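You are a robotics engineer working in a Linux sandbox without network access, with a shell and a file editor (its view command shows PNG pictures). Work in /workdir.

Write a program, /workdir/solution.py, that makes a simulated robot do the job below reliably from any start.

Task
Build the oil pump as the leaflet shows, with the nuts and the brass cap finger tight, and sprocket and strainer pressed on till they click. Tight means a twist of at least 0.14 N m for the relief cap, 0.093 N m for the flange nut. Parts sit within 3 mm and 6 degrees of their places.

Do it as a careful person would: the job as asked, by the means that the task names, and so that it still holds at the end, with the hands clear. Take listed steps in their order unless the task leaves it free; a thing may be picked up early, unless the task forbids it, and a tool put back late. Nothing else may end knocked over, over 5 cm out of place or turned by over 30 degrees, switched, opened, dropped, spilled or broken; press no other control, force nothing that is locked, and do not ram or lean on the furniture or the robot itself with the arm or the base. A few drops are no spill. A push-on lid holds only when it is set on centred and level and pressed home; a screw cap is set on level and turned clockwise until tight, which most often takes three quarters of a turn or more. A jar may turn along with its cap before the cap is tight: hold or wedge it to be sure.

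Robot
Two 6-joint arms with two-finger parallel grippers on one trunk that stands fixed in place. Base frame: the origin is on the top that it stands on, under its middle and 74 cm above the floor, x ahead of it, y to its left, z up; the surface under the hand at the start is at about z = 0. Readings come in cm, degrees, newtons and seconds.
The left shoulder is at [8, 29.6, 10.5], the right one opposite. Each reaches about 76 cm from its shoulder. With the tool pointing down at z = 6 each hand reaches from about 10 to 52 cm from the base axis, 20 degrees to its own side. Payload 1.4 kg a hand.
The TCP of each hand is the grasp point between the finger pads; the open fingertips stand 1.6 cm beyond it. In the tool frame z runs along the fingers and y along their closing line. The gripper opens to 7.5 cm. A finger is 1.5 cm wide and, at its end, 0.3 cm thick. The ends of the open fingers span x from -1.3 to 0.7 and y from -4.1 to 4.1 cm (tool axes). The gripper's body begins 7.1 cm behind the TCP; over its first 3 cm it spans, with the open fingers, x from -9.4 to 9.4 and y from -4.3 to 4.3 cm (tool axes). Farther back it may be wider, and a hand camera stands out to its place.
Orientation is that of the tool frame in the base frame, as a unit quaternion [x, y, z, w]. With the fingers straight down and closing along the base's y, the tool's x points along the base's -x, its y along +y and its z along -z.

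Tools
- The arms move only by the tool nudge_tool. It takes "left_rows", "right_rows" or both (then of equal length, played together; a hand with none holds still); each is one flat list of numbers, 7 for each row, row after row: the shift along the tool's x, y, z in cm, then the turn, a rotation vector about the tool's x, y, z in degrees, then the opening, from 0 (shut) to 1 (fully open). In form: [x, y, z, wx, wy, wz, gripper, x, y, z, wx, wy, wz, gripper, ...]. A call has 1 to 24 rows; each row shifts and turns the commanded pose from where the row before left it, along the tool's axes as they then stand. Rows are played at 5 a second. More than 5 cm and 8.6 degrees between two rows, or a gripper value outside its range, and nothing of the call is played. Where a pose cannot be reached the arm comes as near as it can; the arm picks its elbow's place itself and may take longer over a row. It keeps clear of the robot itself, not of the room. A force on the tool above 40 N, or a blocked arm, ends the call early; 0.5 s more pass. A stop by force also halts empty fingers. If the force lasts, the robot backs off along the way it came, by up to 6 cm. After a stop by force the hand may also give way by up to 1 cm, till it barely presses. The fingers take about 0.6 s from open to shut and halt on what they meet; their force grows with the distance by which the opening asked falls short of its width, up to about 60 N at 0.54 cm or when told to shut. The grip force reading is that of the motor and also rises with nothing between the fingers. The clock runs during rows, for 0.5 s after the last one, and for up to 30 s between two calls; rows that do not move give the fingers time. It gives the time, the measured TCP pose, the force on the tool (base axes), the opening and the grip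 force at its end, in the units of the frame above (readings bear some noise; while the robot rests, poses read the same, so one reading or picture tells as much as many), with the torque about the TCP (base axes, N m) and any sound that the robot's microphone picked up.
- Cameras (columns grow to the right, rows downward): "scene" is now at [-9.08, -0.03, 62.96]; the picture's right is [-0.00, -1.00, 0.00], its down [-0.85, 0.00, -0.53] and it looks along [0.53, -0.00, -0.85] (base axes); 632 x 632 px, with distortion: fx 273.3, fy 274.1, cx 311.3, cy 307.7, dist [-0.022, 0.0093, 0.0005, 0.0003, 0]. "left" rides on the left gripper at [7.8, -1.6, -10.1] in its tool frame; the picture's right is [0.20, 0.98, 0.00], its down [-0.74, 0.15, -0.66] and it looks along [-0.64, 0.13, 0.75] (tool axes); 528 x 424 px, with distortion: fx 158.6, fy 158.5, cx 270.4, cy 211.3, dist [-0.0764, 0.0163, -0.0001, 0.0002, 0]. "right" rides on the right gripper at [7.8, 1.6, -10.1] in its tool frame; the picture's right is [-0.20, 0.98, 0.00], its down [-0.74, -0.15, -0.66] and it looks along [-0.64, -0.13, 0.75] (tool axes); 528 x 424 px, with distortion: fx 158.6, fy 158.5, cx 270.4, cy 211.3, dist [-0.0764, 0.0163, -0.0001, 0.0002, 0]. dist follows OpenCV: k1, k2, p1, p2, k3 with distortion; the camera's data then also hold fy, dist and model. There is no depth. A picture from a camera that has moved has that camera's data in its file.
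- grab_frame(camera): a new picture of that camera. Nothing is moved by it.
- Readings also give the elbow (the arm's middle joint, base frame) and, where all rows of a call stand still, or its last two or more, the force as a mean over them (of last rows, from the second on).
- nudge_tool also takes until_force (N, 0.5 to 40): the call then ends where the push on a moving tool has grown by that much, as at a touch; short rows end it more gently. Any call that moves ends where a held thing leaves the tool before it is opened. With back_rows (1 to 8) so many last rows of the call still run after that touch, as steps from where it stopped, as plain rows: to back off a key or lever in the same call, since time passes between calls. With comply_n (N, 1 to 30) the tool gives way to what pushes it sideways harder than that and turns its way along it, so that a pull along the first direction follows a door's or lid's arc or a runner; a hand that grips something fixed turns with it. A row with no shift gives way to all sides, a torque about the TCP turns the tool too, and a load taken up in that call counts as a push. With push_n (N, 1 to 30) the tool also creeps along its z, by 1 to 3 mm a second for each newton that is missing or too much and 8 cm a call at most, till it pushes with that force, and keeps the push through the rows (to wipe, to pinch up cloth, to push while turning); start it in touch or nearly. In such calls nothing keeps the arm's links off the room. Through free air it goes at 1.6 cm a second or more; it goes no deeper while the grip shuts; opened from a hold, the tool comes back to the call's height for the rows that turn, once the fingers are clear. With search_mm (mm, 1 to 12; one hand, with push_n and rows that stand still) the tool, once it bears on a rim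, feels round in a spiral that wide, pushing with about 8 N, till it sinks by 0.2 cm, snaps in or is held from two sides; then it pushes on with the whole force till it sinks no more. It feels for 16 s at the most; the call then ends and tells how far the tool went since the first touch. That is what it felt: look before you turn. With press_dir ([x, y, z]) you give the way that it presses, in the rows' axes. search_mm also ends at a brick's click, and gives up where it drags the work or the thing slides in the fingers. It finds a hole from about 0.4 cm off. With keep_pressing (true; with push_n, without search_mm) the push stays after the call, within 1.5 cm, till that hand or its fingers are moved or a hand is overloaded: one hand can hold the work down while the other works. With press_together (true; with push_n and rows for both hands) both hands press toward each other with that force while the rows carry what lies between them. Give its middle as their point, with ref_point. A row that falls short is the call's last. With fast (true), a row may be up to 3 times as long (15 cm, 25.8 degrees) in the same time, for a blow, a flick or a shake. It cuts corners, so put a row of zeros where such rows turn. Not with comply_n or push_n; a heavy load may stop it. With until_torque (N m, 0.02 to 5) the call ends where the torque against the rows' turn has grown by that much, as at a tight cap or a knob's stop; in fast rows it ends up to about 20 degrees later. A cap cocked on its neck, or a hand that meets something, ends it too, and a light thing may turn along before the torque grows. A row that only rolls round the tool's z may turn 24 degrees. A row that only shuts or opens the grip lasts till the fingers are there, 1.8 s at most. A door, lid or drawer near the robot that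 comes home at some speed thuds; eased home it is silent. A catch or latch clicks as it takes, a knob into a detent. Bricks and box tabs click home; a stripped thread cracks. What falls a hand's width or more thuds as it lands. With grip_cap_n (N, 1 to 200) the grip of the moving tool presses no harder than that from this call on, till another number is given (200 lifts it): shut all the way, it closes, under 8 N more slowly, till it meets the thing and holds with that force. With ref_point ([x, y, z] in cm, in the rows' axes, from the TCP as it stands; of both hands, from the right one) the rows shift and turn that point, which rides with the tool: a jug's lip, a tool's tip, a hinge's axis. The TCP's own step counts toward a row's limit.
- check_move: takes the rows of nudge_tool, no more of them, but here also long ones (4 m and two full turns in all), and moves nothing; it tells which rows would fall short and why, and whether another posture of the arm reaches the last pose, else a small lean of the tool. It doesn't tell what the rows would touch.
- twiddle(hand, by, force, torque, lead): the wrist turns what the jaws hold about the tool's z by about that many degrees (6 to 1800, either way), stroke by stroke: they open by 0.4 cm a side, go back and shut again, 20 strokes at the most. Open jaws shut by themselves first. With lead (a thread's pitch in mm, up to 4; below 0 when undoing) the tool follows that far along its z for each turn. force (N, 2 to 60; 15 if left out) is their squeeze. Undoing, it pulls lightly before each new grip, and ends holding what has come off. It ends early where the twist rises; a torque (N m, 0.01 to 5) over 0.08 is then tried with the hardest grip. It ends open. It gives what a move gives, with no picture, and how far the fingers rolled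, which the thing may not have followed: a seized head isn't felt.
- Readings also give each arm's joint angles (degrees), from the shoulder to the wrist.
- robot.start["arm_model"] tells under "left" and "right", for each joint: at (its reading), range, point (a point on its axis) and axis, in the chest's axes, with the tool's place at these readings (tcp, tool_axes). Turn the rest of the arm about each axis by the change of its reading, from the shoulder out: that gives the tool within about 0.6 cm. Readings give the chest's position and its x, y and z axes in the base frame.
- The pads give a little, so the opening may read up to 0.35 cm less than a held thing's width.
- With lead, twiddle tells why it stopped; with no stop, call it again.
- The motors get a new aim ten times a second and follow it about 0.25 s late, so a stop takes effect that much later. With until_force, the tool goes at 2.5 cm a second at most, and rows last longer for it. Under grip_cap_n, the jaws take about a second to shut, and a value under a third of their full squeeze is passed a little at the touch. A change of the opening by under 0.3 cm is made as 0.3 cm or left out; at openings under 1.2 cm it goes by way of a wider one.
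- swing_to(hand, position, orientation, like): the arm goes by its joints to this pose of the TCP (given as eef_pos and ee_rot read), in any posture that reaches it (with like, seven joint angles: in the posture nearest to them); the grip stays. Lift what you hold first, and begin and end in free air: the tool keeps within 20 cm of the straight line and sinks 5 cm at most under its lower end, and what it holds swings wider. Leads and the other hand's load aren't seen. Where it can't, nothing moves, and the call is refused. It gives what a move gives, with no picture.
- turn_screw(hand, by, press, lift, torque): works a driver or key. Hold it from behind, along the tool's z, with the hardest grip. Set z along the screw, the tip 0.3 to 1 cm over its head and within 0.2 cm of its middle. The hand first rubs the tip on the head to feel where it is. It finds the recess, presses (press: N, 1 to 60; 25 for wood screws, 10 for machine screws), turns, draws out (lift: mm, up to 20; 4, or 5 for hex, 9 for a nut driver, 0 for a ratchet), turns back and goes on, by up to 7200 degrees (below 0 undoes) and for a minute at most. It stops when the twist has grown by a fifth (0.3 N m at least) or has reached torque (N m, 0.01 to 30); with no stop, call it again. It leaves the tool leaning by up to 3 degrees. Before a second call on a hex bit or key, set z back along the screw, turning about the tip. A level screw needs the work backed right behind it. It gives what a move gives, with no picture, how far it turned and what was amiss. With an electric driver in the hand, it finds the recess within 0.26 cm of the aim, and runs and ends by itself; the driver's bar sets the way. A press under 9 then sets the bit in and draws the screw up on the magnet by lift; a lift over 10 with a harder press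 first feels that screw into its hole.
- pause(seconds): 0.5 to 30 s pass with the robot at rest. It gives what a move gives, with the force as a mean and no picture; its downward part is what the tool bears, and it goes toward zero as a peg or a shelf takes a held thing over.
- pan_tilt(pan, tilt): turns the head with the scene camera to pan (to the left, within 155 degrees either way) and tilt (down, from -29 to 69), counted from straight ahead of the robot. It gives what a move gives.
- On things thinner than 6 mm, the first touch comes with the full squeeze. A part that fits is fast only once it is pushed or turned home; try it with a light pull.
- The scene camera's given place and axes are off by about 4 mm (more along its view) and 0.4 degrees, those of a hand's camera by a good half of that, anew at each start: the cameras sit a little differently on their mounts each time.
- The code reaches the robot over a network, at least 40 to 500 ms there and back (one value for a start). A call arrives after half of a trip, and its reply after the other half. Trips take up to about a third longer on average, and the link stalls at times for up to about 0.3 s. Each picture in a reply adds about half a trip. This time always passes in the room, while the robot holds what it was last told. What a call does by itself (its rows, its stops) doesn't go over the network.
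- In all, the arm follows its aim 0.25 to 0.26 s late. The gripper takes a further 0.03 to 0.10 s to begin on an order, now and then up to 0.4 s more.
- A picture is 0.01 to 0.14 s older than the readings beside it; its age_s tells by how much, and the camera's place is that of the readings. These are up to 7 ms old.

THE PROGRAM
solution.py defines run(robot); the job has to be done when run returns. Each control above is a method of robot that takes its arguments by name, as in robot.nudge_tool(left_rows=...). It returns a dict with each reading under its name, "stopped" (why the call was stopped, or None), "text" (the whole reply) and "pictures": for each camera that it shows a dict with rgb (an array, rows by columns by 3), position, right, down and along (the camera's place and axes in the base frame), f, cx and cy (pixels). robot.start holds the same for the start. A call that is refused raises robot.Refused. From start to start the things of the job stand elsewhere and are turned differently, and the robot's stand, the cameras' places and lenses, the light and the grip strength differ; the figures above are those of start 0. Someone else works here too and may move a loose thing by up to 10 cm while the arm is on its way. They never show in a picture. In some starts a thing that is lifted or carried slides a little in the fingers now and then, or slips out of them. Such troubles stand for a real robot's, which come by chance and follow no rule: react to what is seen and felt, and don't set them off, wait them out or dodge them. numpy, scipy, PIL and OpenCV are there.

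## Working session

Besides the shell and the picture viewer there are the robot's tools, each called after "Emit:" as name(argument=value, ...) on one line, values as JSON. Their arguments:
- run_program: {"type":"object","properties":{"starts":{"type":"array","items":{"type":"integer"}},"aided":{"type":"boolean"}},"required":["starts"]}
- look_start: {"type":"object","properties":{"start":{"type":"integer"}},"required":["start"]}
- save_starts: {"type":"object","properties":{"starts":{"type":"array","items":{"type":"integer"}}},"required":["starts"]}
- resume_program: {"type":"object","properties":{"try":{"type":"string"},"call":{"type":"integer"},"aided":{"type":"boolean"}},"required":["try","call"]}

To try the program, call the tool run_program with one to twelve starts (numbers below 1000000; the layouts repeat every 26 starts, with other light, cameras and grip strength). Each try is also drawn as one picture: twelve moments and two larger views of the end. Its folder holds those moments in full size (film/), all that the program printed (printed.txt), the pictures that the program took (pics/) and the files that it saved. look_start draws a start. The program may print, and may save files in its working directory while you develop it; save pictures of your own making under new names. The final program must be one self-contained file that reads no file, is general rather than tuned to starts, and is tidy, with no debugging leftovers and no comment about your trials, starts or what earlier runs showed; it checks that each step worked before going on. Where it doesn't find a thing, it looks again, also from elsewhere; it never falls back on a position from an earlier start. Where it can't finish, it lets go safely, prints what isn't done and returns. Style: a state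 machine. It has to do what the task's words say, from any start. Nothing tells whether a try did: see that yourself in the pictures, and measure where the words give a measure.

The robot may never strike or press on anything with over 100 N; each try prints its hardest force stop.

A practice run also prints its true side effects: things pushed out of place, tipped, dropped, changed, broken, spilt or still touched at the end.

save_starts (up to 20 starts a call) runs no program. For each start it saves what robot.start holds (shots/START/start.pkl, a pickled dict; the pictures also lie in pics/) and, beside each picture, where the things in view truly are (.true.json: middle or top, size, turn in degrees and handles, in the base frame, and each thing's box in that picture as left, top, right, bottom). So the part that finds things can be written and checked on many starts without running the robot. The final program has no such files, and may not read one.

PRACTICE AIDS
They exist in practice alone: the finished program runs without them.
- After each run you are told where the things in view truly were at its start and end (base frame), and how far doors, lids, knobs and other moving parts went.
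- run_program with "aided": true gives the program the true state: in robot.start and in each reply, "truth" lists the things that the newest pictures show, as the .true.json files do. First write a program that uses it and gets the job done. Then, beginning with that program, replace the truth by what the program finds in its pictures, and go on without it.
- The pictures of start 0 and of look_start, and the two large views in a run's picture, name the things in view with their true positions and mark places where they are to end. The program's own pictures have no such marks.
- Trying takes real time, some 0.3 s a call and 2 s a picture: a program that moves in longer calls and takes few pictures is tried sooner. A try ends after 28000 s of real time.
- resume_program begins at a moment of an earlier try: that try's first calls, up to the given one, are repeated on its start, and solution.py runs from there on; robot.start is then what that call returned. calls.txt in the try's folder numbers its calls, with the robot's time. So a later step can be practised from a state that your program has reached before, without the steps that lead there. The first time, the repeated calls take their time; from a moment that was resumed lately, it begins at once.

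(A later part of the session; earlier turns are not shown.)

```bash
cd /workdir && ls runs/031_start117; cat runs/031_start117/printed.txt | tail -30; cat dev/trace.py; cat bad; cat tr; cat dev/ends.py
```

```text
calls.txt
film
film.png
log.pkl
looks.pkl
pics
printed.txt
solution.py
trace.txt
Not done: long shaft gear, short shaft gear, pump cover, flange nut, flange nut, flange nut, relief piston, relief spring, relief cap, drive sprocket, oil strainer
import pickle as _pickle, time as _time, traceback as _tb
np.set_printoptions(suppress=True, linewidth=200)
_TR = open('trace.txt', 'w')
def _f(x):
    if isinstance(x, (np.ndarray, float, np.floating)): return np.round(np.asarray(x, float), 2).tolist()
    return x
def P(*a): print(f'[{len(REC.log)-1} {REC.t:.0f}]', *map(_f, a), flush=True, file=_TR)
class Recorder:
    def __init__(s, robot):
        s.r = robot; s.start = robot.start; s.Refused = robot.Refused; s.log = []; s.t = 0; s.truth = []; globals()['REC'] = s; s.keep('start', {}, robot.start)
    def keep(s, name, kw, o):
        pics = {c: {k: v for k, v in p.items() if k != 'rgb'} for c, p in (o.get('pictures') or {}).items()}
        s.log.append((name, kw, {k: v for k, v in o.items() if k != 'pictures'}, pics))
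        s.t = o.get('t', s.t)
        if 'truth' in o: s.truth = o['truth']
        if o.get('heard'): P('HEARD', o['heard'])
        if o.get('stopped') and 'torque grew' not in o['stopped']: P('STOP', o['stopped'][:110])
        for k in o:
            if 'out of reach' in k: P('SHORT', k[:5], o[k], o[k.split()[0]+'_joint angles'])
        return o
    def __getattr__(s, name):
        def call(**kw):
            try: o = getattr(s.r, name)(**kw)
            except s.Refused as e:
                s.log.append((name, kw, {'refused': str(e)}, {})); P('REFUSED', name, str(e)[:150]); raise
            return s.keep(name, kw, o)
        return call
def _wrap(cls, name, after=None, before=None):
    old = getattr(cls, name)
    def new(*a, **k):
        pre = before(*a, **k) if before else None
        r = old(*a, **k)
        if after: after(r, pre, *a, **k)
        return r
    setattr(cls, name, new)
def _tru(kind, near):
    ts = [t for t in REC.truth if t['name'] == kind.name]
    if not ts: return ''
    t = min(ts, key=lambda t: length(np.subtract(t['centre'], near))); return ('T', t['centre'], t['yaw'], t['tilt'])
def _state(name):
    old = getattr(Job, name)
    def new(j):
        P('==', name.upper(), j.step.kind.name if j.to_do else '')
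        try: r = old(j)
        except Exception as e:
            P('!! SETBACK', type(e).__name__, str(e)[:150], [f'{x.name}:{x.lineno}' for x in _tb.extract_tb(e.__traceback__) if x.name != 'new'][1:]); raise
        if name == 'inspect':
            g = j.grasp; P('  grasp', g.arm.name, 'lean', float(180-tilt_of(g.tool)), 'w', g.width, g.opening, 'merit', g.merit, 'q', g.arm.joints_at(j.thing.pose @ g.tool).round(), g.arm.joints_at(g.target @ g.tool).round(), 'to', g.target[:3, 3])
        if name == 'get_ready': P('  body', j.bench.body.pose[:2, 3], bearing(j.bench.body.pose[:3, 0]), [a.errors[:11].round(1).tolist() for a in j.bench.arms])
        return r
    setattr(Job, name, new)
for _s in State:
    if _s is not State.DONE: _state(_s.name.lower())
_FITS = []
_fit0 = fit
def fit(*a, **k):
    r = _fit0(*a, **k); _FITS.append(round(r.support, 2)); return r
def _F(arm): return np.r_[arm.readings[arm.name+'_contact_force'], arm.readings[arm.name+'_ft_torque'][2]]
_mark = lambda *a, **k: len(_FITS)
_wrap(Lookout, 'inspect', lambda r, _, s, p, arms, k: P('  inspect', p[:2].round(), r[0] and r[0].name, [(t.kind.name, _f(t.middle), round(float(tilt_of(t.pose))), round(t.support, 2)) for t in r[1]]))
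_wrap(Arm, 'take_bearings', lambda r, pre, a, *x: (not r or length(difference(pre[0], a.pose)[:3]) > .15) and P('   bearings', r, _FITS[pre[1]:], difference(pre[0], a.pose)), lambda a, *x: (a.pose, _mark()))
_wrap(Fitter, 'take', lambda r, pre, s, t, g: P('  took', _FITS[pre:], g.arm.width, 'slip', (t.pose @ g.tool)[:3, 3]), _mark)
_wrap(Fitter, 'look_at_load', lambda r, pre, s, a, v: P('   inhand', _FITS[pre[1]:], a.width, straying(shift(pad_point(.25)), a.load.pose @ inverse(pre[0]) @ shift(pad_point(.25)))), lambda s, a, v: (a.load.pose, _mark()))
_wrap(Fitter, 'lower', lambda r, pre, s, a, p, *x: P('   lowered', pre, '->', difference(p, a.load_pose), _F(a)), lambda s, a, p, *x: difference(p, a.load_pose)[:3])
_wrap(Fitter, 'find_load', lambda r, pre, s, a: len(_FITS)-pre[1]>12 and P('   TWOVIEW', _FITS[-14:], straying(PADS, a.load.pose @ inverse(pre[0]) @ PADS), apply(a.load_pose, a.load.solid.middle), _tru(a.load.kind, a.pose[:3, 3])), lambda s, a: (a.load.pose, _mark()))
_wrap(Arm, 'is_allowed', lambda r, _, a, *x: r or P('   BARRED', a.name, a.barred[-1][0].round(), a.width, REC.log[-1][2]['text'][20:130]))
_wrap(Fitter, 'seen_foot', lambda r, _, s, a: P('   height', r[2], length((r-JOB.seat[:3, 3])[:2]), a.load_pose[2, 3], _tru(a.load.kind, a.pose[:3, 3])))
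_wrap(Arm, 'bear_down', lambda r, _, a, p, F: P('    bear', F, a.load_pose[2, 3] if a.load else a.pose[2, 3], _F(a)))
_wrap(Fitter, 'see_seated', lambda r, pre, s, a, t, *x: P('   seated', _FITS[pre:][-4:], r and (r.count, _f(r.pose[2, 3]), _f(straying(t.pose, r.pose))), _tru(t.kind, t.middle)), _mark)
_wrap(Fitter, 'start_thread', lambda r, pre, s, a: P('   thread', r, [(l[2][a.name+'_eef_pos'][2], l[2][a.name+'_contact_force'][2]) for l in REC.log[pre:]]), lambda *a: len(REC.log))
_wrap(Fitter, 'slide', lambda r, pre, s, t, g: P('   slid', pre, t.middle, _tru(t.kind, t.middle)), lambda s, t, g: t.middle)
_mv0 = Arm.move
def _mv(a, *p, **k):
    if 'until_torque' not in k: return _mv0(a, *p, **k)
    w, f0, T, st = a.width, _F(a)[3], a.pose, 'STOP'
    try: _mv0(a, *p, **k); st = ''
    finally: P('   stroke', 'fast' if 'fast' in k else 'slow', st.lower(), round(difference(T, a.pose)[5]), 'w', w, a.width, 'tq', f0, _F(a), difference(a.goal, a.pose)[:3])
Arm.move = _mv
LOOKS = []
def _sn(solid): return next(k for k, v in globals().items() if v is solid)
def _note(v, _, a):
    b = JOB.bench; fr = [f.name for f in _tb.extract_stack() if f.name not in ('new', '_note', 'look')][-2:]
    LOOKS.append(dict(call=len(REC.log)-1, pic=sum(bool(l[3]) for l in REC.log)-1, arm=a.name, width=a.width, mount=a.mount, pose=v.pose, by=fr, todo=len(JOB.to_do), joints=a.joints,
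        fixed=[(_sn(t.solid), t.pose) for t in b.fixed+b.feet], loose=[(_sn(t.solid), t.pose) for t in b.loose], load=a.load and (_sn(a.load.solid), a.load.pose)))
_wrap(Arm, 'look', _note)
_wrap(Arm, 'take_bearings', lambda r, _, a, v, *x: LOOKS[-1].update(pose=v.pose, bearings=r))
def run(robot):
    robot = Recorder(robot); t0 = _time.time()
    try:
        globals()['JOB'] = Job(robot); JOB.run()
    except Exception: P(_tb.format_exc()); raise
    finally:
        _pickle.dump(robot.log, open('log.pkl', 'wb')); _pickle.dump(LOOKS, open('looks.pkl', 'wb')); P('END', _time.time()-t0, _time.process_time())
#!/bin/bash
cd /workdir; for d in runs/$1_start*; do r=$(basename $d); echo "-- $r"; W=${W:-170} ./tr $r 0 9000 | grep '!!\|STOP\|SHORT\|REFUSED\|Traceback\|SLIDE\|REGRIP\|BARRED' | grep -v "STOP stopped" | head -${N:-10}; done
#!/bin/bash
# tr RUN FROM TO [exclude-regex]
awk -F'[][ ]' -v a=$2 -v b=$3 '$2>=a && $2<=b' /workdir/runs/$1/trace.txt | grep -Ev "${4:-^$}|== (SEARCH|INSPECT|RECOVER)|(left|right) \[\]$" | sed -E 's/\.0([], ])/\1/g; s/, /,/g; s/ +/ /g; s/^\[([0-9]+) [0-9]+\]/\1/; s/(shaft gear|relief |flange |pump |drive |oil )//g; s/SETBACK Setback//; s/([[,( -])0\./\1./g'"; s/'//g" | cut -c1-${W:-170}
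"""Last true place of each part, relative to the cover's, in aided runs."""
import sys; sys.path.insert(0,'/workdir')
from lib import *
for d in sorted(d for p in sys.argv[1:] for d in glob.glob(f'/workdir/runs/{p}/log.pkl')):
    run=d.split('/')[-2];last={};nuts={}
    for n,k,o,p in runlog(run):
        for t in o.get('truth',[]): last[t['name']]=t
    cap=np.array(last['relief cap']['centre']) if 'relief cap' in last else np.zeros(3);bad=[]
    for k,z in (('long shaft gear',4.9),('short shaft gear',3.6),('pump cover',5.9),('relief piston',4.7),('relief spring',5.9),('relief cap',6.3),('drive sprocket',7.8),('oil strainer',7.0)):
        t=last.get(k)
        if not t or abs(t['centre'][2]-z)>.11 or t['tilt']>4 or ('relief' in k and length((t['centre']-cap)[:2])>.25): bad.append((k,t and (t['centre'],t['tilt'])))
    print(run,open(d.replace('log.pkl','printed.txt')).read().strip().split('\n')[-1][:20],bad if len(bad)<4 else len(bad))
```

```bash
cd /workdir && cp -r src bak/src_2030 && awk 'length>120 {print FILENAME":"FNR": "length}' src/p*.py | head -40; python3 - <<'E'
import ast,re
s=open('/workdir/solution.py').read()
t=ast.parse(s)
names=[]
for n in t.body:
    if isinstance(n,(ast.Import,ast.ImportFrom)): names+=[(a.asname or a.name) for a in n.names]
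    elif isinstance(n,(ast.FunctionDef,ast.ClassDef)):
        names.append(n.name)
        if isinstance(n,ast.ClassDef): names+=[m.name for m in n.body if isinstance(m,ast.FunctionDef)]
    elif isinstance(n,ast.Assign):
        for x in n.targets: names+=[y.id for y in ast.walk(x) if isinstance(y,ast.Name)]
for n in names:
    if len(re.findall(r'\b'+n+r'\b',s))<2: print('unused',n)
E
```

```text
src/p30_models.py:52: 121
src/p30_models.py:72: 126
src/p35_kinds.py:50: 128
src/p35_kinds.py:53: 127
src/p5_find.py:117: 123
src/p5_find.py:138: 126
src/p5_find.py:144: 124
src/p6_arm.py:106: 126
src/p6_arm.py:116: 124
src/p6_arm.py:245: 121
src/p7_bench.py:92: 121
src/p8_plan.py:87: 128
src/p8_plan.py:100: 127
src/p8_plan.py:121: 122
src/p8_plan.py:183: 122
src/p8_plan.py:190: 125
src/p8_plan.py:191: 132
src/p90_lookout.py:70: 124
src/p91_hands.py:24: 125
src/p91_hands.py:82: 122
src/p91_hands.py:248: 121
src/p91_hands.py:261: 123
src/p92_job.py:75: 125
unused field
unused get_ready
unused press
unused check
unused recover
unused finish
```

```bash
cd /workdir && cat src/p7_bench.py src/p8_plan.py
```

```text
# ---------------------------------------------------------------------------
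# The bench: what stands on it, and ways for the arms between those things
# ---------------------------------------------------------------------------

ROOM_ON_THE_WAY, LEAST_ROOM = 1.5, 0.6
CRUISING_HEIGHT = 6.0
CM_PER_DEGREE = np.array([0.4, 0.4, 0.4, 0.2, 0.16, 0.12])


class Bench:
    def __init__(self, arms):
        self.arms = arms
        self.body = None
        self.feet = [Thing(ARM_FOOT, shift(arm_root(arm.side) * (1, 1, 0)), leeway=0.5) for arm in arms]
        self.fixed = [Thing(POLE_FOOT, np.eye(4))]
        self.bounds = [Thing(POLE, np.eye(4))]
        self.loose = []
        self.setbacks = 0

    def shapes(self, *but):
        return [thing.shape for thing in self.fixed + self.loose if thing not in but]

    def in_workplace(self, points):
        return np.all(np.abs(apply(inverse(self.body.pose), points)[..., :2]) < WORKPLACE, -1)

    def room_at(self, points, *but):
        """How far some points are from the nearest thing."""
        return np.min([thing.solid.distance(apply(inverse(thing.pose), points))
                       for thing in self.fixed + self.loose + self.feet if thing not in but], 0)

    def clearance(self, arm, joints, opening, load=None, ignore=()):
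        """How near the arm comes to anything at each of some sets of motor angles, up to a few cm.

        After setbacks the arm may come nearer to the robot, which keeps clear of itself in any case.
        """
        postures, daring = np.atleast_2d(np.nan_to_num(joints)), 0.3 * min(self.setbacks, 3)
        centres, radii = arm.balls_at(postures, opening, load)
        radii = np.broadcast_to(radii, centres.shape[:-1])
        gaps = np.minimum(centres[..., 2] - radii, 3.0)
        upper_arm = unit(centres[:, 1:2] - centres[:, :1])
        from_shoulder = centres - centres[:, :1] + 8 * upper_arm
        from_itself = np.minimum(np.linalg.norm(np.cross(from_shoulder, upper_arm), axis=-1) - 4.8,
                                 np.linalg.norm(from_shoulder, axis=-1) - 7.3) - radii + daring
        gaps[:, LINK_BALLS:] = np.minimum(gaps, from_itself)[:, LINK_BALLS:]
        for thing in self.fixed + self.loose + self.feet + self.bounds:
            near = np.linalg.norm(centres - thing.middle, axis=-1) - radii < thing.solid.radius + 3.0
            near[:, :UPPER_ARM_BALLS] &= thing not in self.feet
            if thing not in ignore and near.any():
                distance = thing.solid.distance(apply(inverse(thing.pose), centres[near])) - radii[near]
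                gaps[near] = np.minimum(gaps[near], distance - thing.leeway + daring * (thing in self.feet))
        for other in self.arms:
            if other is not arm:
                places, sizes = other.balls_at(other.parking, FULL_OPENING)
                distance, nearest = cKDTree(places).query(centres, distance_upper_bound=14)
                gaps = np.minimum(gaps, distance - np.r_[sizes, 0][nearest] - radii - 1.5)
        least, by_trunk = gaps.min(1), centres[:, LINK_BALLS:, 0].min(1) < 20
        least[by_trunk] = np.minimum(least[by_trunk], guard_gap(arm.side, postures[by_trunk], opening) + 2 * daring)
        for barred in [posture for posture, width in arm.barred if opening > width - 0.3] + arm.shunned:
            least = np.minimum(least, np.linalg.norm((postures - barred) * CM_PER_DEGREE, axis=1) - 1.2)
        return np.where(np.isnan(joints).any(-1), -np.inf, least)

    def clear_way(self, arm, goal):
        """Waypoints, as motor angles, for a way to the goal that passes over the parts and clear of everything."""
        ends, opening = np.array([arm.aim, goal]), arm.width if arm.load else max(arm.width, arm.opening)
        room_at_ends = self.clearance(arm, ends, opening, arm.load)
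        tools = link_frames(arm.side, ends)[6]

        def heights(postures):
            centres, radii = arm.balls_at(postures, opening, arm.load)
            return (centres[..., 2] - radii).min(1)

        def is_clear(a, b, room, widening=0.1):
            path = np.linspace(a, b, int(np.abs(b - a) @ CM_PER_DEGREE) + 3)
            away = np.abs(path[:, None] - ends).max(-1)
            needed = np.minimum((room_at_ends - 0.15 + widening * away).min(1), room)
            return np.all(self.clearance(arm, path, opening, arm.load) >= needed)

        @lru_cache
        def above(end, rise, room):
            """The nearest posture above an end that has room all round and a clear way to it, or else the end."""
            frame = shift(tools[end, :3, 3]) @ turn_z(arm.side * ends[end, 0])
            out, aside, lean = combinations((0, -2, -5, -9, -14, 3, 7), (0, -3, 3, -7, 7), (0, 10, -10, 20, 35))
            rise += max(CRUISING_HEIGHT - heights(ends)[end], 0)
            poses = frame @ shift(out, aside, rise) @ turn_y(-lean) @ inverse(frame) @ tools[end]
            postures = joints_for(arm.side, poses[np.argsort(np.hypot(out, aside) + np.abs(lean) / 8)])
            postures = postures[ease(postures) > min(0, ease(ends[end]) - 1)]
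            postures = postures[self.clearance(arm, postures, opening, arm.load) > room][:40]
            return next((joints for demand in ((room, 0.1), (room, 0.025), (room, 0), (0, 0)) for joints in postures
                         if is_clear(ends[end], joints, *demand)), ends[end])

        def plain_ways():
            for room, share, rise in itertools.product((ROOM_ON_THE_WAY, LEAST_ROOM), (0, 0.3, 0.6, 1.0), (0, 3, 7, 12)):
                first, last = above(0, rise, room), above(1, rise, room)
                inner = [joints + share * np.r_[0, (DRAWN_IN - joints)[1:5], 0] for joints in (first, last)]
                for way in ([first, np.mean(inner, 0), last], [first, *inner, last]) if share else ([first, last],):
                    if all(is_clear(a, b, room) for a, b in zip(way, way[1:])):
                        yield way

        def winding_ways():
            """Ways from one to another of some random postures that keep the hand high."""
            random, first, last = np.random.default_rng(0), above(0, 3, LEAST_ROOM), above(1, 3, LEAST_ROOM)
            hubs = np.linspace(first, last, 600)
            hubs[:, 1:] += random.uniform(0, 1, (len(hubs), 1)) * (DRAWN_IN - hubs)[:, 1:]
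            hubs = random.permutation(random.normal(hubs, 15))
            hubs = hubs[(ease(hubs) > 0) & (heights(hubs) > CRUISING_HEIGHT)]
            hubs = hubs[self.clearance(arm, hubs, opening, arm.load) > ROOM_ON_THE_WAY][:60]
            ways = [[first]]
            for way in ways:
                if is_clear(way[-1], last, LEAST_ROOM):
                    yield [*way, last]
                linked = np.array([is_clear(way[-1], hub, LEAST_ROOM) for hub in hubs], bool)
                ways += [[*way, hub] for hub in hubs[linked]]
                hubs = hubs[~linked]

        for way in itertools.chain(plain_ways(), winding_ways()):
            return [b for a, b in zip([ends[0], *way], way) if min(length(b - a), length(b - goal)) > 0.1] + [goal]
        raise NoWay(f"the {arm.name} arm has no free way")

    def route(self, arm, goal, further=()):
        """A clear way to the goal that the robot allows too, along with further postures there."""
        for _ in range(5):
            way = self.clear_way(arm, goal)
            if any(not other.is_parked for other in self.arms if other is not arm) or arm.is_allowed(way, further):
                return way
            if min(length((arm.barred[-1][0] - joints) * CM_PER_DEGREE) for joints in (goal, *further)) < 0.5:
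                break
        raise NoWay(f"the robot bars the {arm.name} arm's way")

    def has_way(self, arm, tool):
        """Whether the arm can get to a tool pose, with a little room to correct it."""
        corrected = shift(*circle(0.3, corners=4).T, -0.2) @ tool
        try:
            return bool(self.route(arm, arm.joints_at(backed_off(tool)), arm.joints_at(corrected)))
        except NoWay:
            return False

    def park(self, *but):
        """Parks the arms; after setbacks swung outward, which makes room and bares other parts of the bench."""
        for arm in self.arms:
            if arm not in but:
                arm.parking = PARKED - (40 * (self.setbacks % 8 > 0), 0, 0, 0, 0, 0)
                if not arm.is_parked:
                    arm.follow(self.route(arm, arm.parking))

    def travel(self, arm, goal):
        """Takes the arm to a pose, with the other one parked."""
        self.park(arm)
        joints = arm.joints_at(goal)
        if not ease(joints) > -1:
            raise Setback(f"the {arm.name} arm does not reach its goal")
        arm.follow(self.route(arm, joints), 2.5 if arm.load else ROW_SHIFT)
        if not arm.load:
            arm.renew_aim()
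# ---------------------------------------------------------------------------
# Choosing a hand and a grip that serve both where a part lies and where it goes
# ---------------------------------------------------------------------------

STAND_OFF, TURNING_STAND_OFF = 3.5, 3.0
LEAST_EASE, FOLDED = 4.0, 148.0
LOOK_AHEAD, LOOKING_HEIGHT = 14, 9.5
HANDOVER = np.array([30.0, 0.0, 0.0])
FINGERTIP = np.array([0.15, 0.0, 1.5])
SLIDING_WAY = 7.0
LIFT = shift(0, 0, 2.0)


def pad_point(depth):
    return np.array([0.1 - 0.25 * depth, 0.0, 1.05 - depth])


def backed_off(tool, distance=STAND_OFF):
    return tool @ shift(0, 0, -distance)


@lru_cache(maxsize=None)
def grips(kind):
    """The tool's poses in a part's frame that grip it, with the width and the merit of each, and whether it is sure."""
    found = []
    for hold, lean, depth in itertools.product(kind.holds, np.arange(-180, 180, 7.5), (0, 0.35, 0.8, 1.3)):
        tool = turn_y(-lean) @ POINTING_DOWN @ shift(-pad_point(depth))
        tools = shift(hold.offset, 0, hold.height) @ turn_z(np.array(hold.sides)) @ tool
        balls = np.vstack([finger_balls(hold.width + 0.2), hand_balls(0, hold.width)])
        way_in = backed_off(tools[0], np.linspace(-0.1, STAND_OFF, 8))
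        if np.all(kind.solid.distance(apply(way_in, balls[:, :3])) > balls[:, 3]):
            merit = hold.merit + 1.5 * min(depth, 0.8) - abs(lean - 8) / 12
            found += [(tool, hold.width, merit, hold.merit > -1.5 and 0 <= lean <= kind.lean) for tool in tools]
    return tuple(np.array(column) for column in zip(*found))


def comfort(arm, *tools, straight=False):
    """How well the arm takes up each of some tool poses, if need be with a straight wrist, and further ones by them."""
    joints = arm.joints_at(tools[0])
    spare = np.where(straight & (np.abs(joints[..., 4] - 90) > 25), 0, ease(joints))
    for more in tools[1:]:
        able = spare > LEAST_EASE
        spare[able] = np.minimum(spare[able], ease(arm.joints_at(more[able])) + LEAST_EASE / 2)
    merit = np.minimum(spare, 15) / 8 - np.abs(joints[..., 4] - 90) / 25 - (joints[..., 5] / 80) ** 2
    merit -= np.maximum(joints[..., 2] + joints[..., 3] / 2 - FOLDED, 0) / 8
    return np.where(spare > LEAST_EASE, merit, -np.inf)


@dataclass(eq=False)
class Grasp:
    arm: Arm
    tool: np.ndarray
    width: float
    opening: float
    target: np.ndarray
    merit: float


@dataclass
class Errand:
    """The poses to any of which a part is to go, the stations by it that it has to pass, and whether in a sure grip."""
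    targets: np.ndarray
    stations: tuple = ()
    sure: bool = False


def free_opening(bench, arm, tool, width, thing):
    """The widest useful opening with which the hand can go in to a thing or out from it, or None."""
    way = arm.joints_at(np.r_[backed_off(tool, np.linspace(0, STAND_OFF, 4)), [LIFT @ tool]])
    for spare in (1.8, 1.1, 0.6):
        if all(bench.clearance(arm, way, width + extra, ignore=[thing]).min() > 0.05 for extra in (spare, 0)):
            return min(width + spare, FULL_OPENING)
    return None


def choose_grasp(bench, thing, errand, arms, start=None):
    """The best grasp that does an errand with a thing, or would do it from a start; or None.

    After setbacks it is less particular about which is the best, so that it does not try the same again.
    """
    tools, widths, merits, sure = grips(thing.kind)
    tools, widths, merits = (column[sure >= errand.sure] for column in (tools, widths, merits))
    random, whim = np.random.default_rng(bench.setbacks), np.clip((bench.setbacks - 1) / 4, 0, 1)
    options = []
    for arm in arms:
        picks = (thing.pose if start is None else start) @ tools
        taking = random.normal(merits + random.normal(0, 3 * whim), whim) + comfort(arm, picks, backed_off(picks), LIFT @ picks)
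        for width in np.unique(widths):
            some = np.flatnonzero(np.isfinite(taking) & (widths == width) & (picks[:, 2, 2] < -0.3))
            some = some[bench.clearance(arm, arm.joints_at(picks[some]), width + 0.6, ignore=[thing]) > 0.05]
            places = errand.targets @ tools[some, None]
            further = [errand.targets @ station @ tools[some, None] for station in errand.stations]
            placing = comfort(arm, places, LIFT @ places, backed_off(places), *further, straight=errand.sure)
            total = taking[some, None] + 1.5 * placing
            order = np.argsort(-total, axis=None)[:np.isfinite(total).sum()]
            options += itertools.islice(
                (Grasp(arm, tools[some[g]], width, opening, errand.targets[t], total[g, t])
                 for g, t in clear_ones(bench, arm, places, order, width + 0.6, thing)
                 for opening in [free_opening(bench, arm, picks[some[g]], width, thing)]
                 if opening and all(free_opening(bench, arm, ends[g, t], width, thing) for ends in (places, *further[1:]))), 1)
    return max(options, key=lambda grasp: grasp.merit, default=None)


def clear_ones(bench, arm, tools, order, opening, thing):
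    """Yields, in the given order, the indices of those tool poses at which the arm touches nothing."""
    for first in range(0, min(len(order), 6000), 150):
        index = np.unravel_index(order[first:first + 150], tools.shape[:-2])
        clear = bench.clearance(arm, arm.joints_at(tools[index]), opening, ignore=[thing]) > 0.05
        yield from np.transpose(index)[clear]


def resting_places(bench, thing, start):
    """Yields, for one free spot on the bench after another, poses in which a thing from a start can be laid there."""
    tilt = float(tilt_of(start))
    spin = turn_y(-tilt) @ turn_z(-bearing(start[:3, 2])) @ shift(-apply(start, thing.solid.middle)) @ start
    spots = np.column_stack(combinations(np.arange(14, 55, 3.0), np.arange(-40, 57, 3.0), [0.5]))
    spots = spots[bench.in_workplace(spots) & (bench.room_at(spots, thing) > 4)]
    outline = apply(inverse(thing.pose), thing.balls()[:, :3])
    given = []
    for spot, rest in itertools.product(sorted(spots, key=lambda spot: length(spot - HANDOVER)), thing.kind.tilts):
        if rest > tilt + 10 or len(given) > 20 or any(rest == other and length(spot - near) < 8 for near, other in given):
            continue
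        poses = turn_z(np.array(ALL_ROUND)) @ turn_y(rest) @ spin
        poses = shift(*spot[:2], -apply(poses[0], thing.solid.corners)[:, 2].min()) @ poses
        poses = poses[bench.room_at(apply(poses, outline), thing).min(1) > 2]
        if len(poses) >= 4:
            given.append((spot, rest))
            yield poses


def choose_place(bench, grasp, start):
    """Where the part in the hand, which was taken from a start, can be laid on the bench."""
    arm, thing = grasp.arm, grasp.arm.load
    for poses in resting_places(bench, thing, start):
        tools = poses @ grasp.tool
        merits = comfort(arm, tools, LIFT @ tools, backed_off(tools))
        best = next((k for k in np.argsort(-merits)[:np.isfinite(merits).sum()]
                     if free_opening(bench, arm, tools[k], grasp.width, thing)), None)
        if best is not None and bench.has_way(arm, LIFT @ tools[best]):
            return poses[best]
    return start


def choose_relay(bench, thing, errand, arms):
    """A grasp that lays a thing elsewhere on the bench, so that a hand can do the errand from there; or None.

    Where the errand will take any grip, another lie is worth a try even if it is not that good.
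    """
    if not (choose_grasp(bench, thing, Errand(thing.pose[None]), arms)
            and choose_grasp(bench, thing, errand, bench.arms, errand.targets[0])):
        return None
    fallback = None
    for poses in resting_places(bench, thing, thing.pose):
        for _ in range(8 if tilt_of(poses[0]) > 10 or thing.kind is LID else 2):
            grasp = choose_grasp(bench, thing, Errand(poses), arms) if len(poses) else None
            if grasp is None:
                break
            if choose_grasp(bench, thing, errand, bench.arms, grasp.target):
                return grasp
            if fallback is None and length(difference(thing.pose, grasp.target) * (1, 1, 1, 0.2, 0.2, 0.2)) > 12:
                fallback = grasp
            poses = poses[np.linalg.norm(turn_of(poses @ inverse(grasp.target)), axis=1) > 20]
    return None if errand.sure else fallback


def touch_points(thing):
    """Where fingertips get a purchase on top of a thing: in the mouths of its widest bores, or else over its holds."""
    bores = [layer for layer, _ in thing.solid.layers if layer.hole and not 20 < tilt_of(thing.pose) < 160]
    spots = [(*bore_.outline.mean(0), 0) for bore_ in bores if np.ptp(bore_.outline[:, 1]) > 1]
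    for spot in apply(thing.pose, spots or [(hold.offset, 0, hold.height) for hold in thing.kind.holds]):
        near = [z for x, y, z in apply(thing.pose, thing.solid.points) if math.dist((x, y), spot[:2]) < 1.2]
        yield np.array([*spot[:2], max(near, default=spot[2])])


def choose_slide(bench, thing, arms):
    """A touch of the shut fingers' tips on top of a thing that slides it to where a hand can grip it; or None."""
    leans, rolls = combinations(np.arange(0, 71, 5), (0, 90, -90))
    ways = np.c_[circle(SLIDING_WAY, corners=16), np.zeros(16)]
    for way in sorted(ways, key=lambda way: length(thing.middle + way - HANDOVER)):
        slides = shift(np.linspace(0, way, 8))
        target = slides[-1] @ thing.pose
        room = bench.room_at(apply(slides, thing.balls()[:, :3]), thing).min(1)
        if room.min() < min(room[0], 1) - 0.1 or not choose_grasp(bench, thing, Errand(target[None]), bench.arms, target):
            continue
        options = []
        for arm, point in itertools.product(arms, touch_points(thing)):
            tools = (shift(point) @ turn_z(bearing(point - arm_root(arm.side)))
                     @ turn_y(-leans) @ POINTING_DOWN @ turn_z(rolls) @ shift(-FINGERTIP))
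            merits = comfort(arm, tools, backed_off(tools), slides[-1] @ tools) - leans / 10
            options += [Grasp(arm, inverse(thing.pose) @ tool, 0.0, 0.0, target, merit) for tool, merit in zip(tools, merits)
                        if np.isfinite(merit) and bench.clearance(arm, arm.joints_at(slides @ tool), 0, ignore=[thing]).min() > 0.2]
        if options:
            return max(options, key=lambda grasp: grasp.merit)
    return None


def choose_turning(bench, thing, seat):
    """A grasp for turning a part about its seat, and the headings between which the hand can turn it."""
    tools, widths, merits, _ = grips(thing.kind)
    headings = np.arange(0, 720, 5)
    options = []
    for arm, k in itertools.product(bench.arms, np.flatnonzero((tools[:, 1, 1] > 0.99) & (tools[:, 2, 2] < -0.7))):
        places = seat @ turn_z(headings) @ tools[k]
        opening = widths[k] * 1.16 + 0.8
        free = np.isfinite(comfort(arm, places, shift(0, 0, TURNING_STAND_OFF) @ places))
        free[free] = bench.clearance(arm, arm.joints_at(places[free]), opening, ignore=[thing]) > 0.2
        for run, in ndimage.find_objects(ndimage.label(free)[0]):
            least, most = headings[run][[0, -1]]
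            merit = merits[k] + min(most - least, 195) / 30 - (180 - tilt_of(tools[k])) / 10 - arm.is_parked / 2
            if most - least >= 70:
                options.append((Grasp(arm, tools[k], widths[k], opening, seat, merit), least, most))
    if not options:
        raise Setback(f"no hand has room to turn the {thing.kind.name}")
    return max(options, key=lambda option: option[0].merit)


def viewpoints(bench, point, arms, used=()):
    """Yields arms and tool poses, the best first, whose camera sees a point from other sides than the used eyes."""
    distances, turns, pitches = combinations((20, 23, 30, 40), np.arange(-75, 76, 15), np.arange(-15, 56, 5))
    probes = np.r_[np.c_[circle(2.0, *point[:2], corners=4), np.full(4, point[2])], [point + 3 * UP]]
    screens = [thing for thing in bench.fixed + bench.loose + bench.feet if 4 < length(thing.middle - point) < 35]
    options = []
    for arm in arms:
        headings = bearing(point - arm_root(arm.side)) + turns
        cameras = shift(point) @ turn_z(headings) @ turn_y(-pitches - LOOK_AHEAD) @ shift(0, 0, distances)
        tools = cameras @ turn_y(LOOK_AHEAD) @ POINTING_DOWN @ shift(-arm.mount[:3, 3])
        merits = comfort(arm, tools) - np.abs(turns) / 30 - np.abs(pitches - 18) / 10 - distances / 3 - arm.is_parked
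        for eye in used:
            merits -= np.maximum(45 - np.abs(wrap(headings - bearing(point - eye))), 0) / 8
        some = np.flatnonzero(np.isfinite(merits) & (tools[:, 2, 3] > LOOKING_HEIGHT))
        some = some[bench.clearance(arm, arm.joints_at(tools[some]), FULL_OPENING) > ROOM_ON_THE_WAY]
        for k in some[np.argsort(-merits[some])[:60]]:
            sight = probes + np.linspace(0.02, 0.7, 24)[:, None, None] * (cameras[k, :3, 3] - probes)
            hidden = sum(thing.solid.contains(apply(inverse(thing.pose), sight)).any(0) for thing in screens)
            options.append((merits[k] - 6 * np.mean(hidden > 0), arm, tools[k]))
    for _, arm, tool in sorted(options, key=lambda option: -option[0]):
        yield arm, tool
```

```bash
cd /workdir && for x in p30_models.py:50,53 p30_models.py:70,73 p5_find.py:115,118 p5_find.py:136,145; do f=${x%:*}; r=${x#*:}; echo "-- $x"; sed -n ${r}p src/$f; done
```

```text
-- p30_models.py:50,53
    *(bore(circle(0.74, *shaft), 0, 2.2) for shaft in SHAFTS)], 0.2)
NUT = Solid([*turned(((0, 0.85), (0.1, 0.85), (0.26, 0.72))),
             Layer(circle(0.745, corners=6), 0.26, 1.05, shows=(CLEAR, CLEAR, FAINT)), bore(circle(0.41), 0, 1.05)], 0.1)
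PISTON = Solid(turned(((0, 0.58), (0.1, 0.68), (1.9, 0.68), (1.96, 0.62), (1.96, 0.3), (4.1, 0.3), (4.2, 0.2))), 0.1,
-- p30_models.py:70,73
LEAFLET_SHEET = Layer(rectangle(42.2, 0.35), 0, 26.1, rectangle(42.2, 0.35, 0, 15), shows=(FAINT, FAINT, FAINT))
LEAFLET = Solid([LEAFLET_SHEET,
                 Layer(rectangle(41.6, 19, 0, 9.6), 0, 24, rectangle(30, 0.3, 0, 14.1), shows=(HIDDEN, HIDDEN, HIDDEN))], 0.6)
BACK_WALL = Solid([Layer(rectangle(140, 4, 0, 42), 0, 80),
-- p5_find.py:115,118
                       for pose in poses]
            least = 0.75 * max(total for total, _ in matches)
            sums, poses = zip(*(match_silhouette(view, kind.solid, pose, votes, centre) if total > least else (total, pose)
                                for total, pose in matches))
-- p5_find.py:136,145
    for likeness, kind, pose in guesses(views[0], blob, unseen, kinds, shapes):
        solid, pivot = kind.solid, resting_pivot(kind.solid, pose)
        first = best_fit(solid, [pose], views[0], resting_doubt(kind, pose, 0.15 + solid.radius / 20, 8), pivot, shapes, 1000)
        fits = [first] + [best_fit(solid, [first.pose], view, resting_doubt(kind, pose, 0.2, 2), pivot, shapes, 300)
                          for view in views[1:] if first.support > CHANCE_SUPPORT]
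        count = sum(found.count for found in fits)
        support = sum(found.support * found.count for found in fits) / (count + 1)
        merit = likeness ** 2 * (support - CHANCE_SUPPORT) * count * solid.spacing
        if count > 20 and support > 0.45 - 0.2 * likeness + min(share_hidden(views[0], unseen, solid, first.pose) / 2, 0.2):
            options.append((merit * (1.0 if round(tilt_of(pose)) == kind.tilts[0] else 0.9),
```

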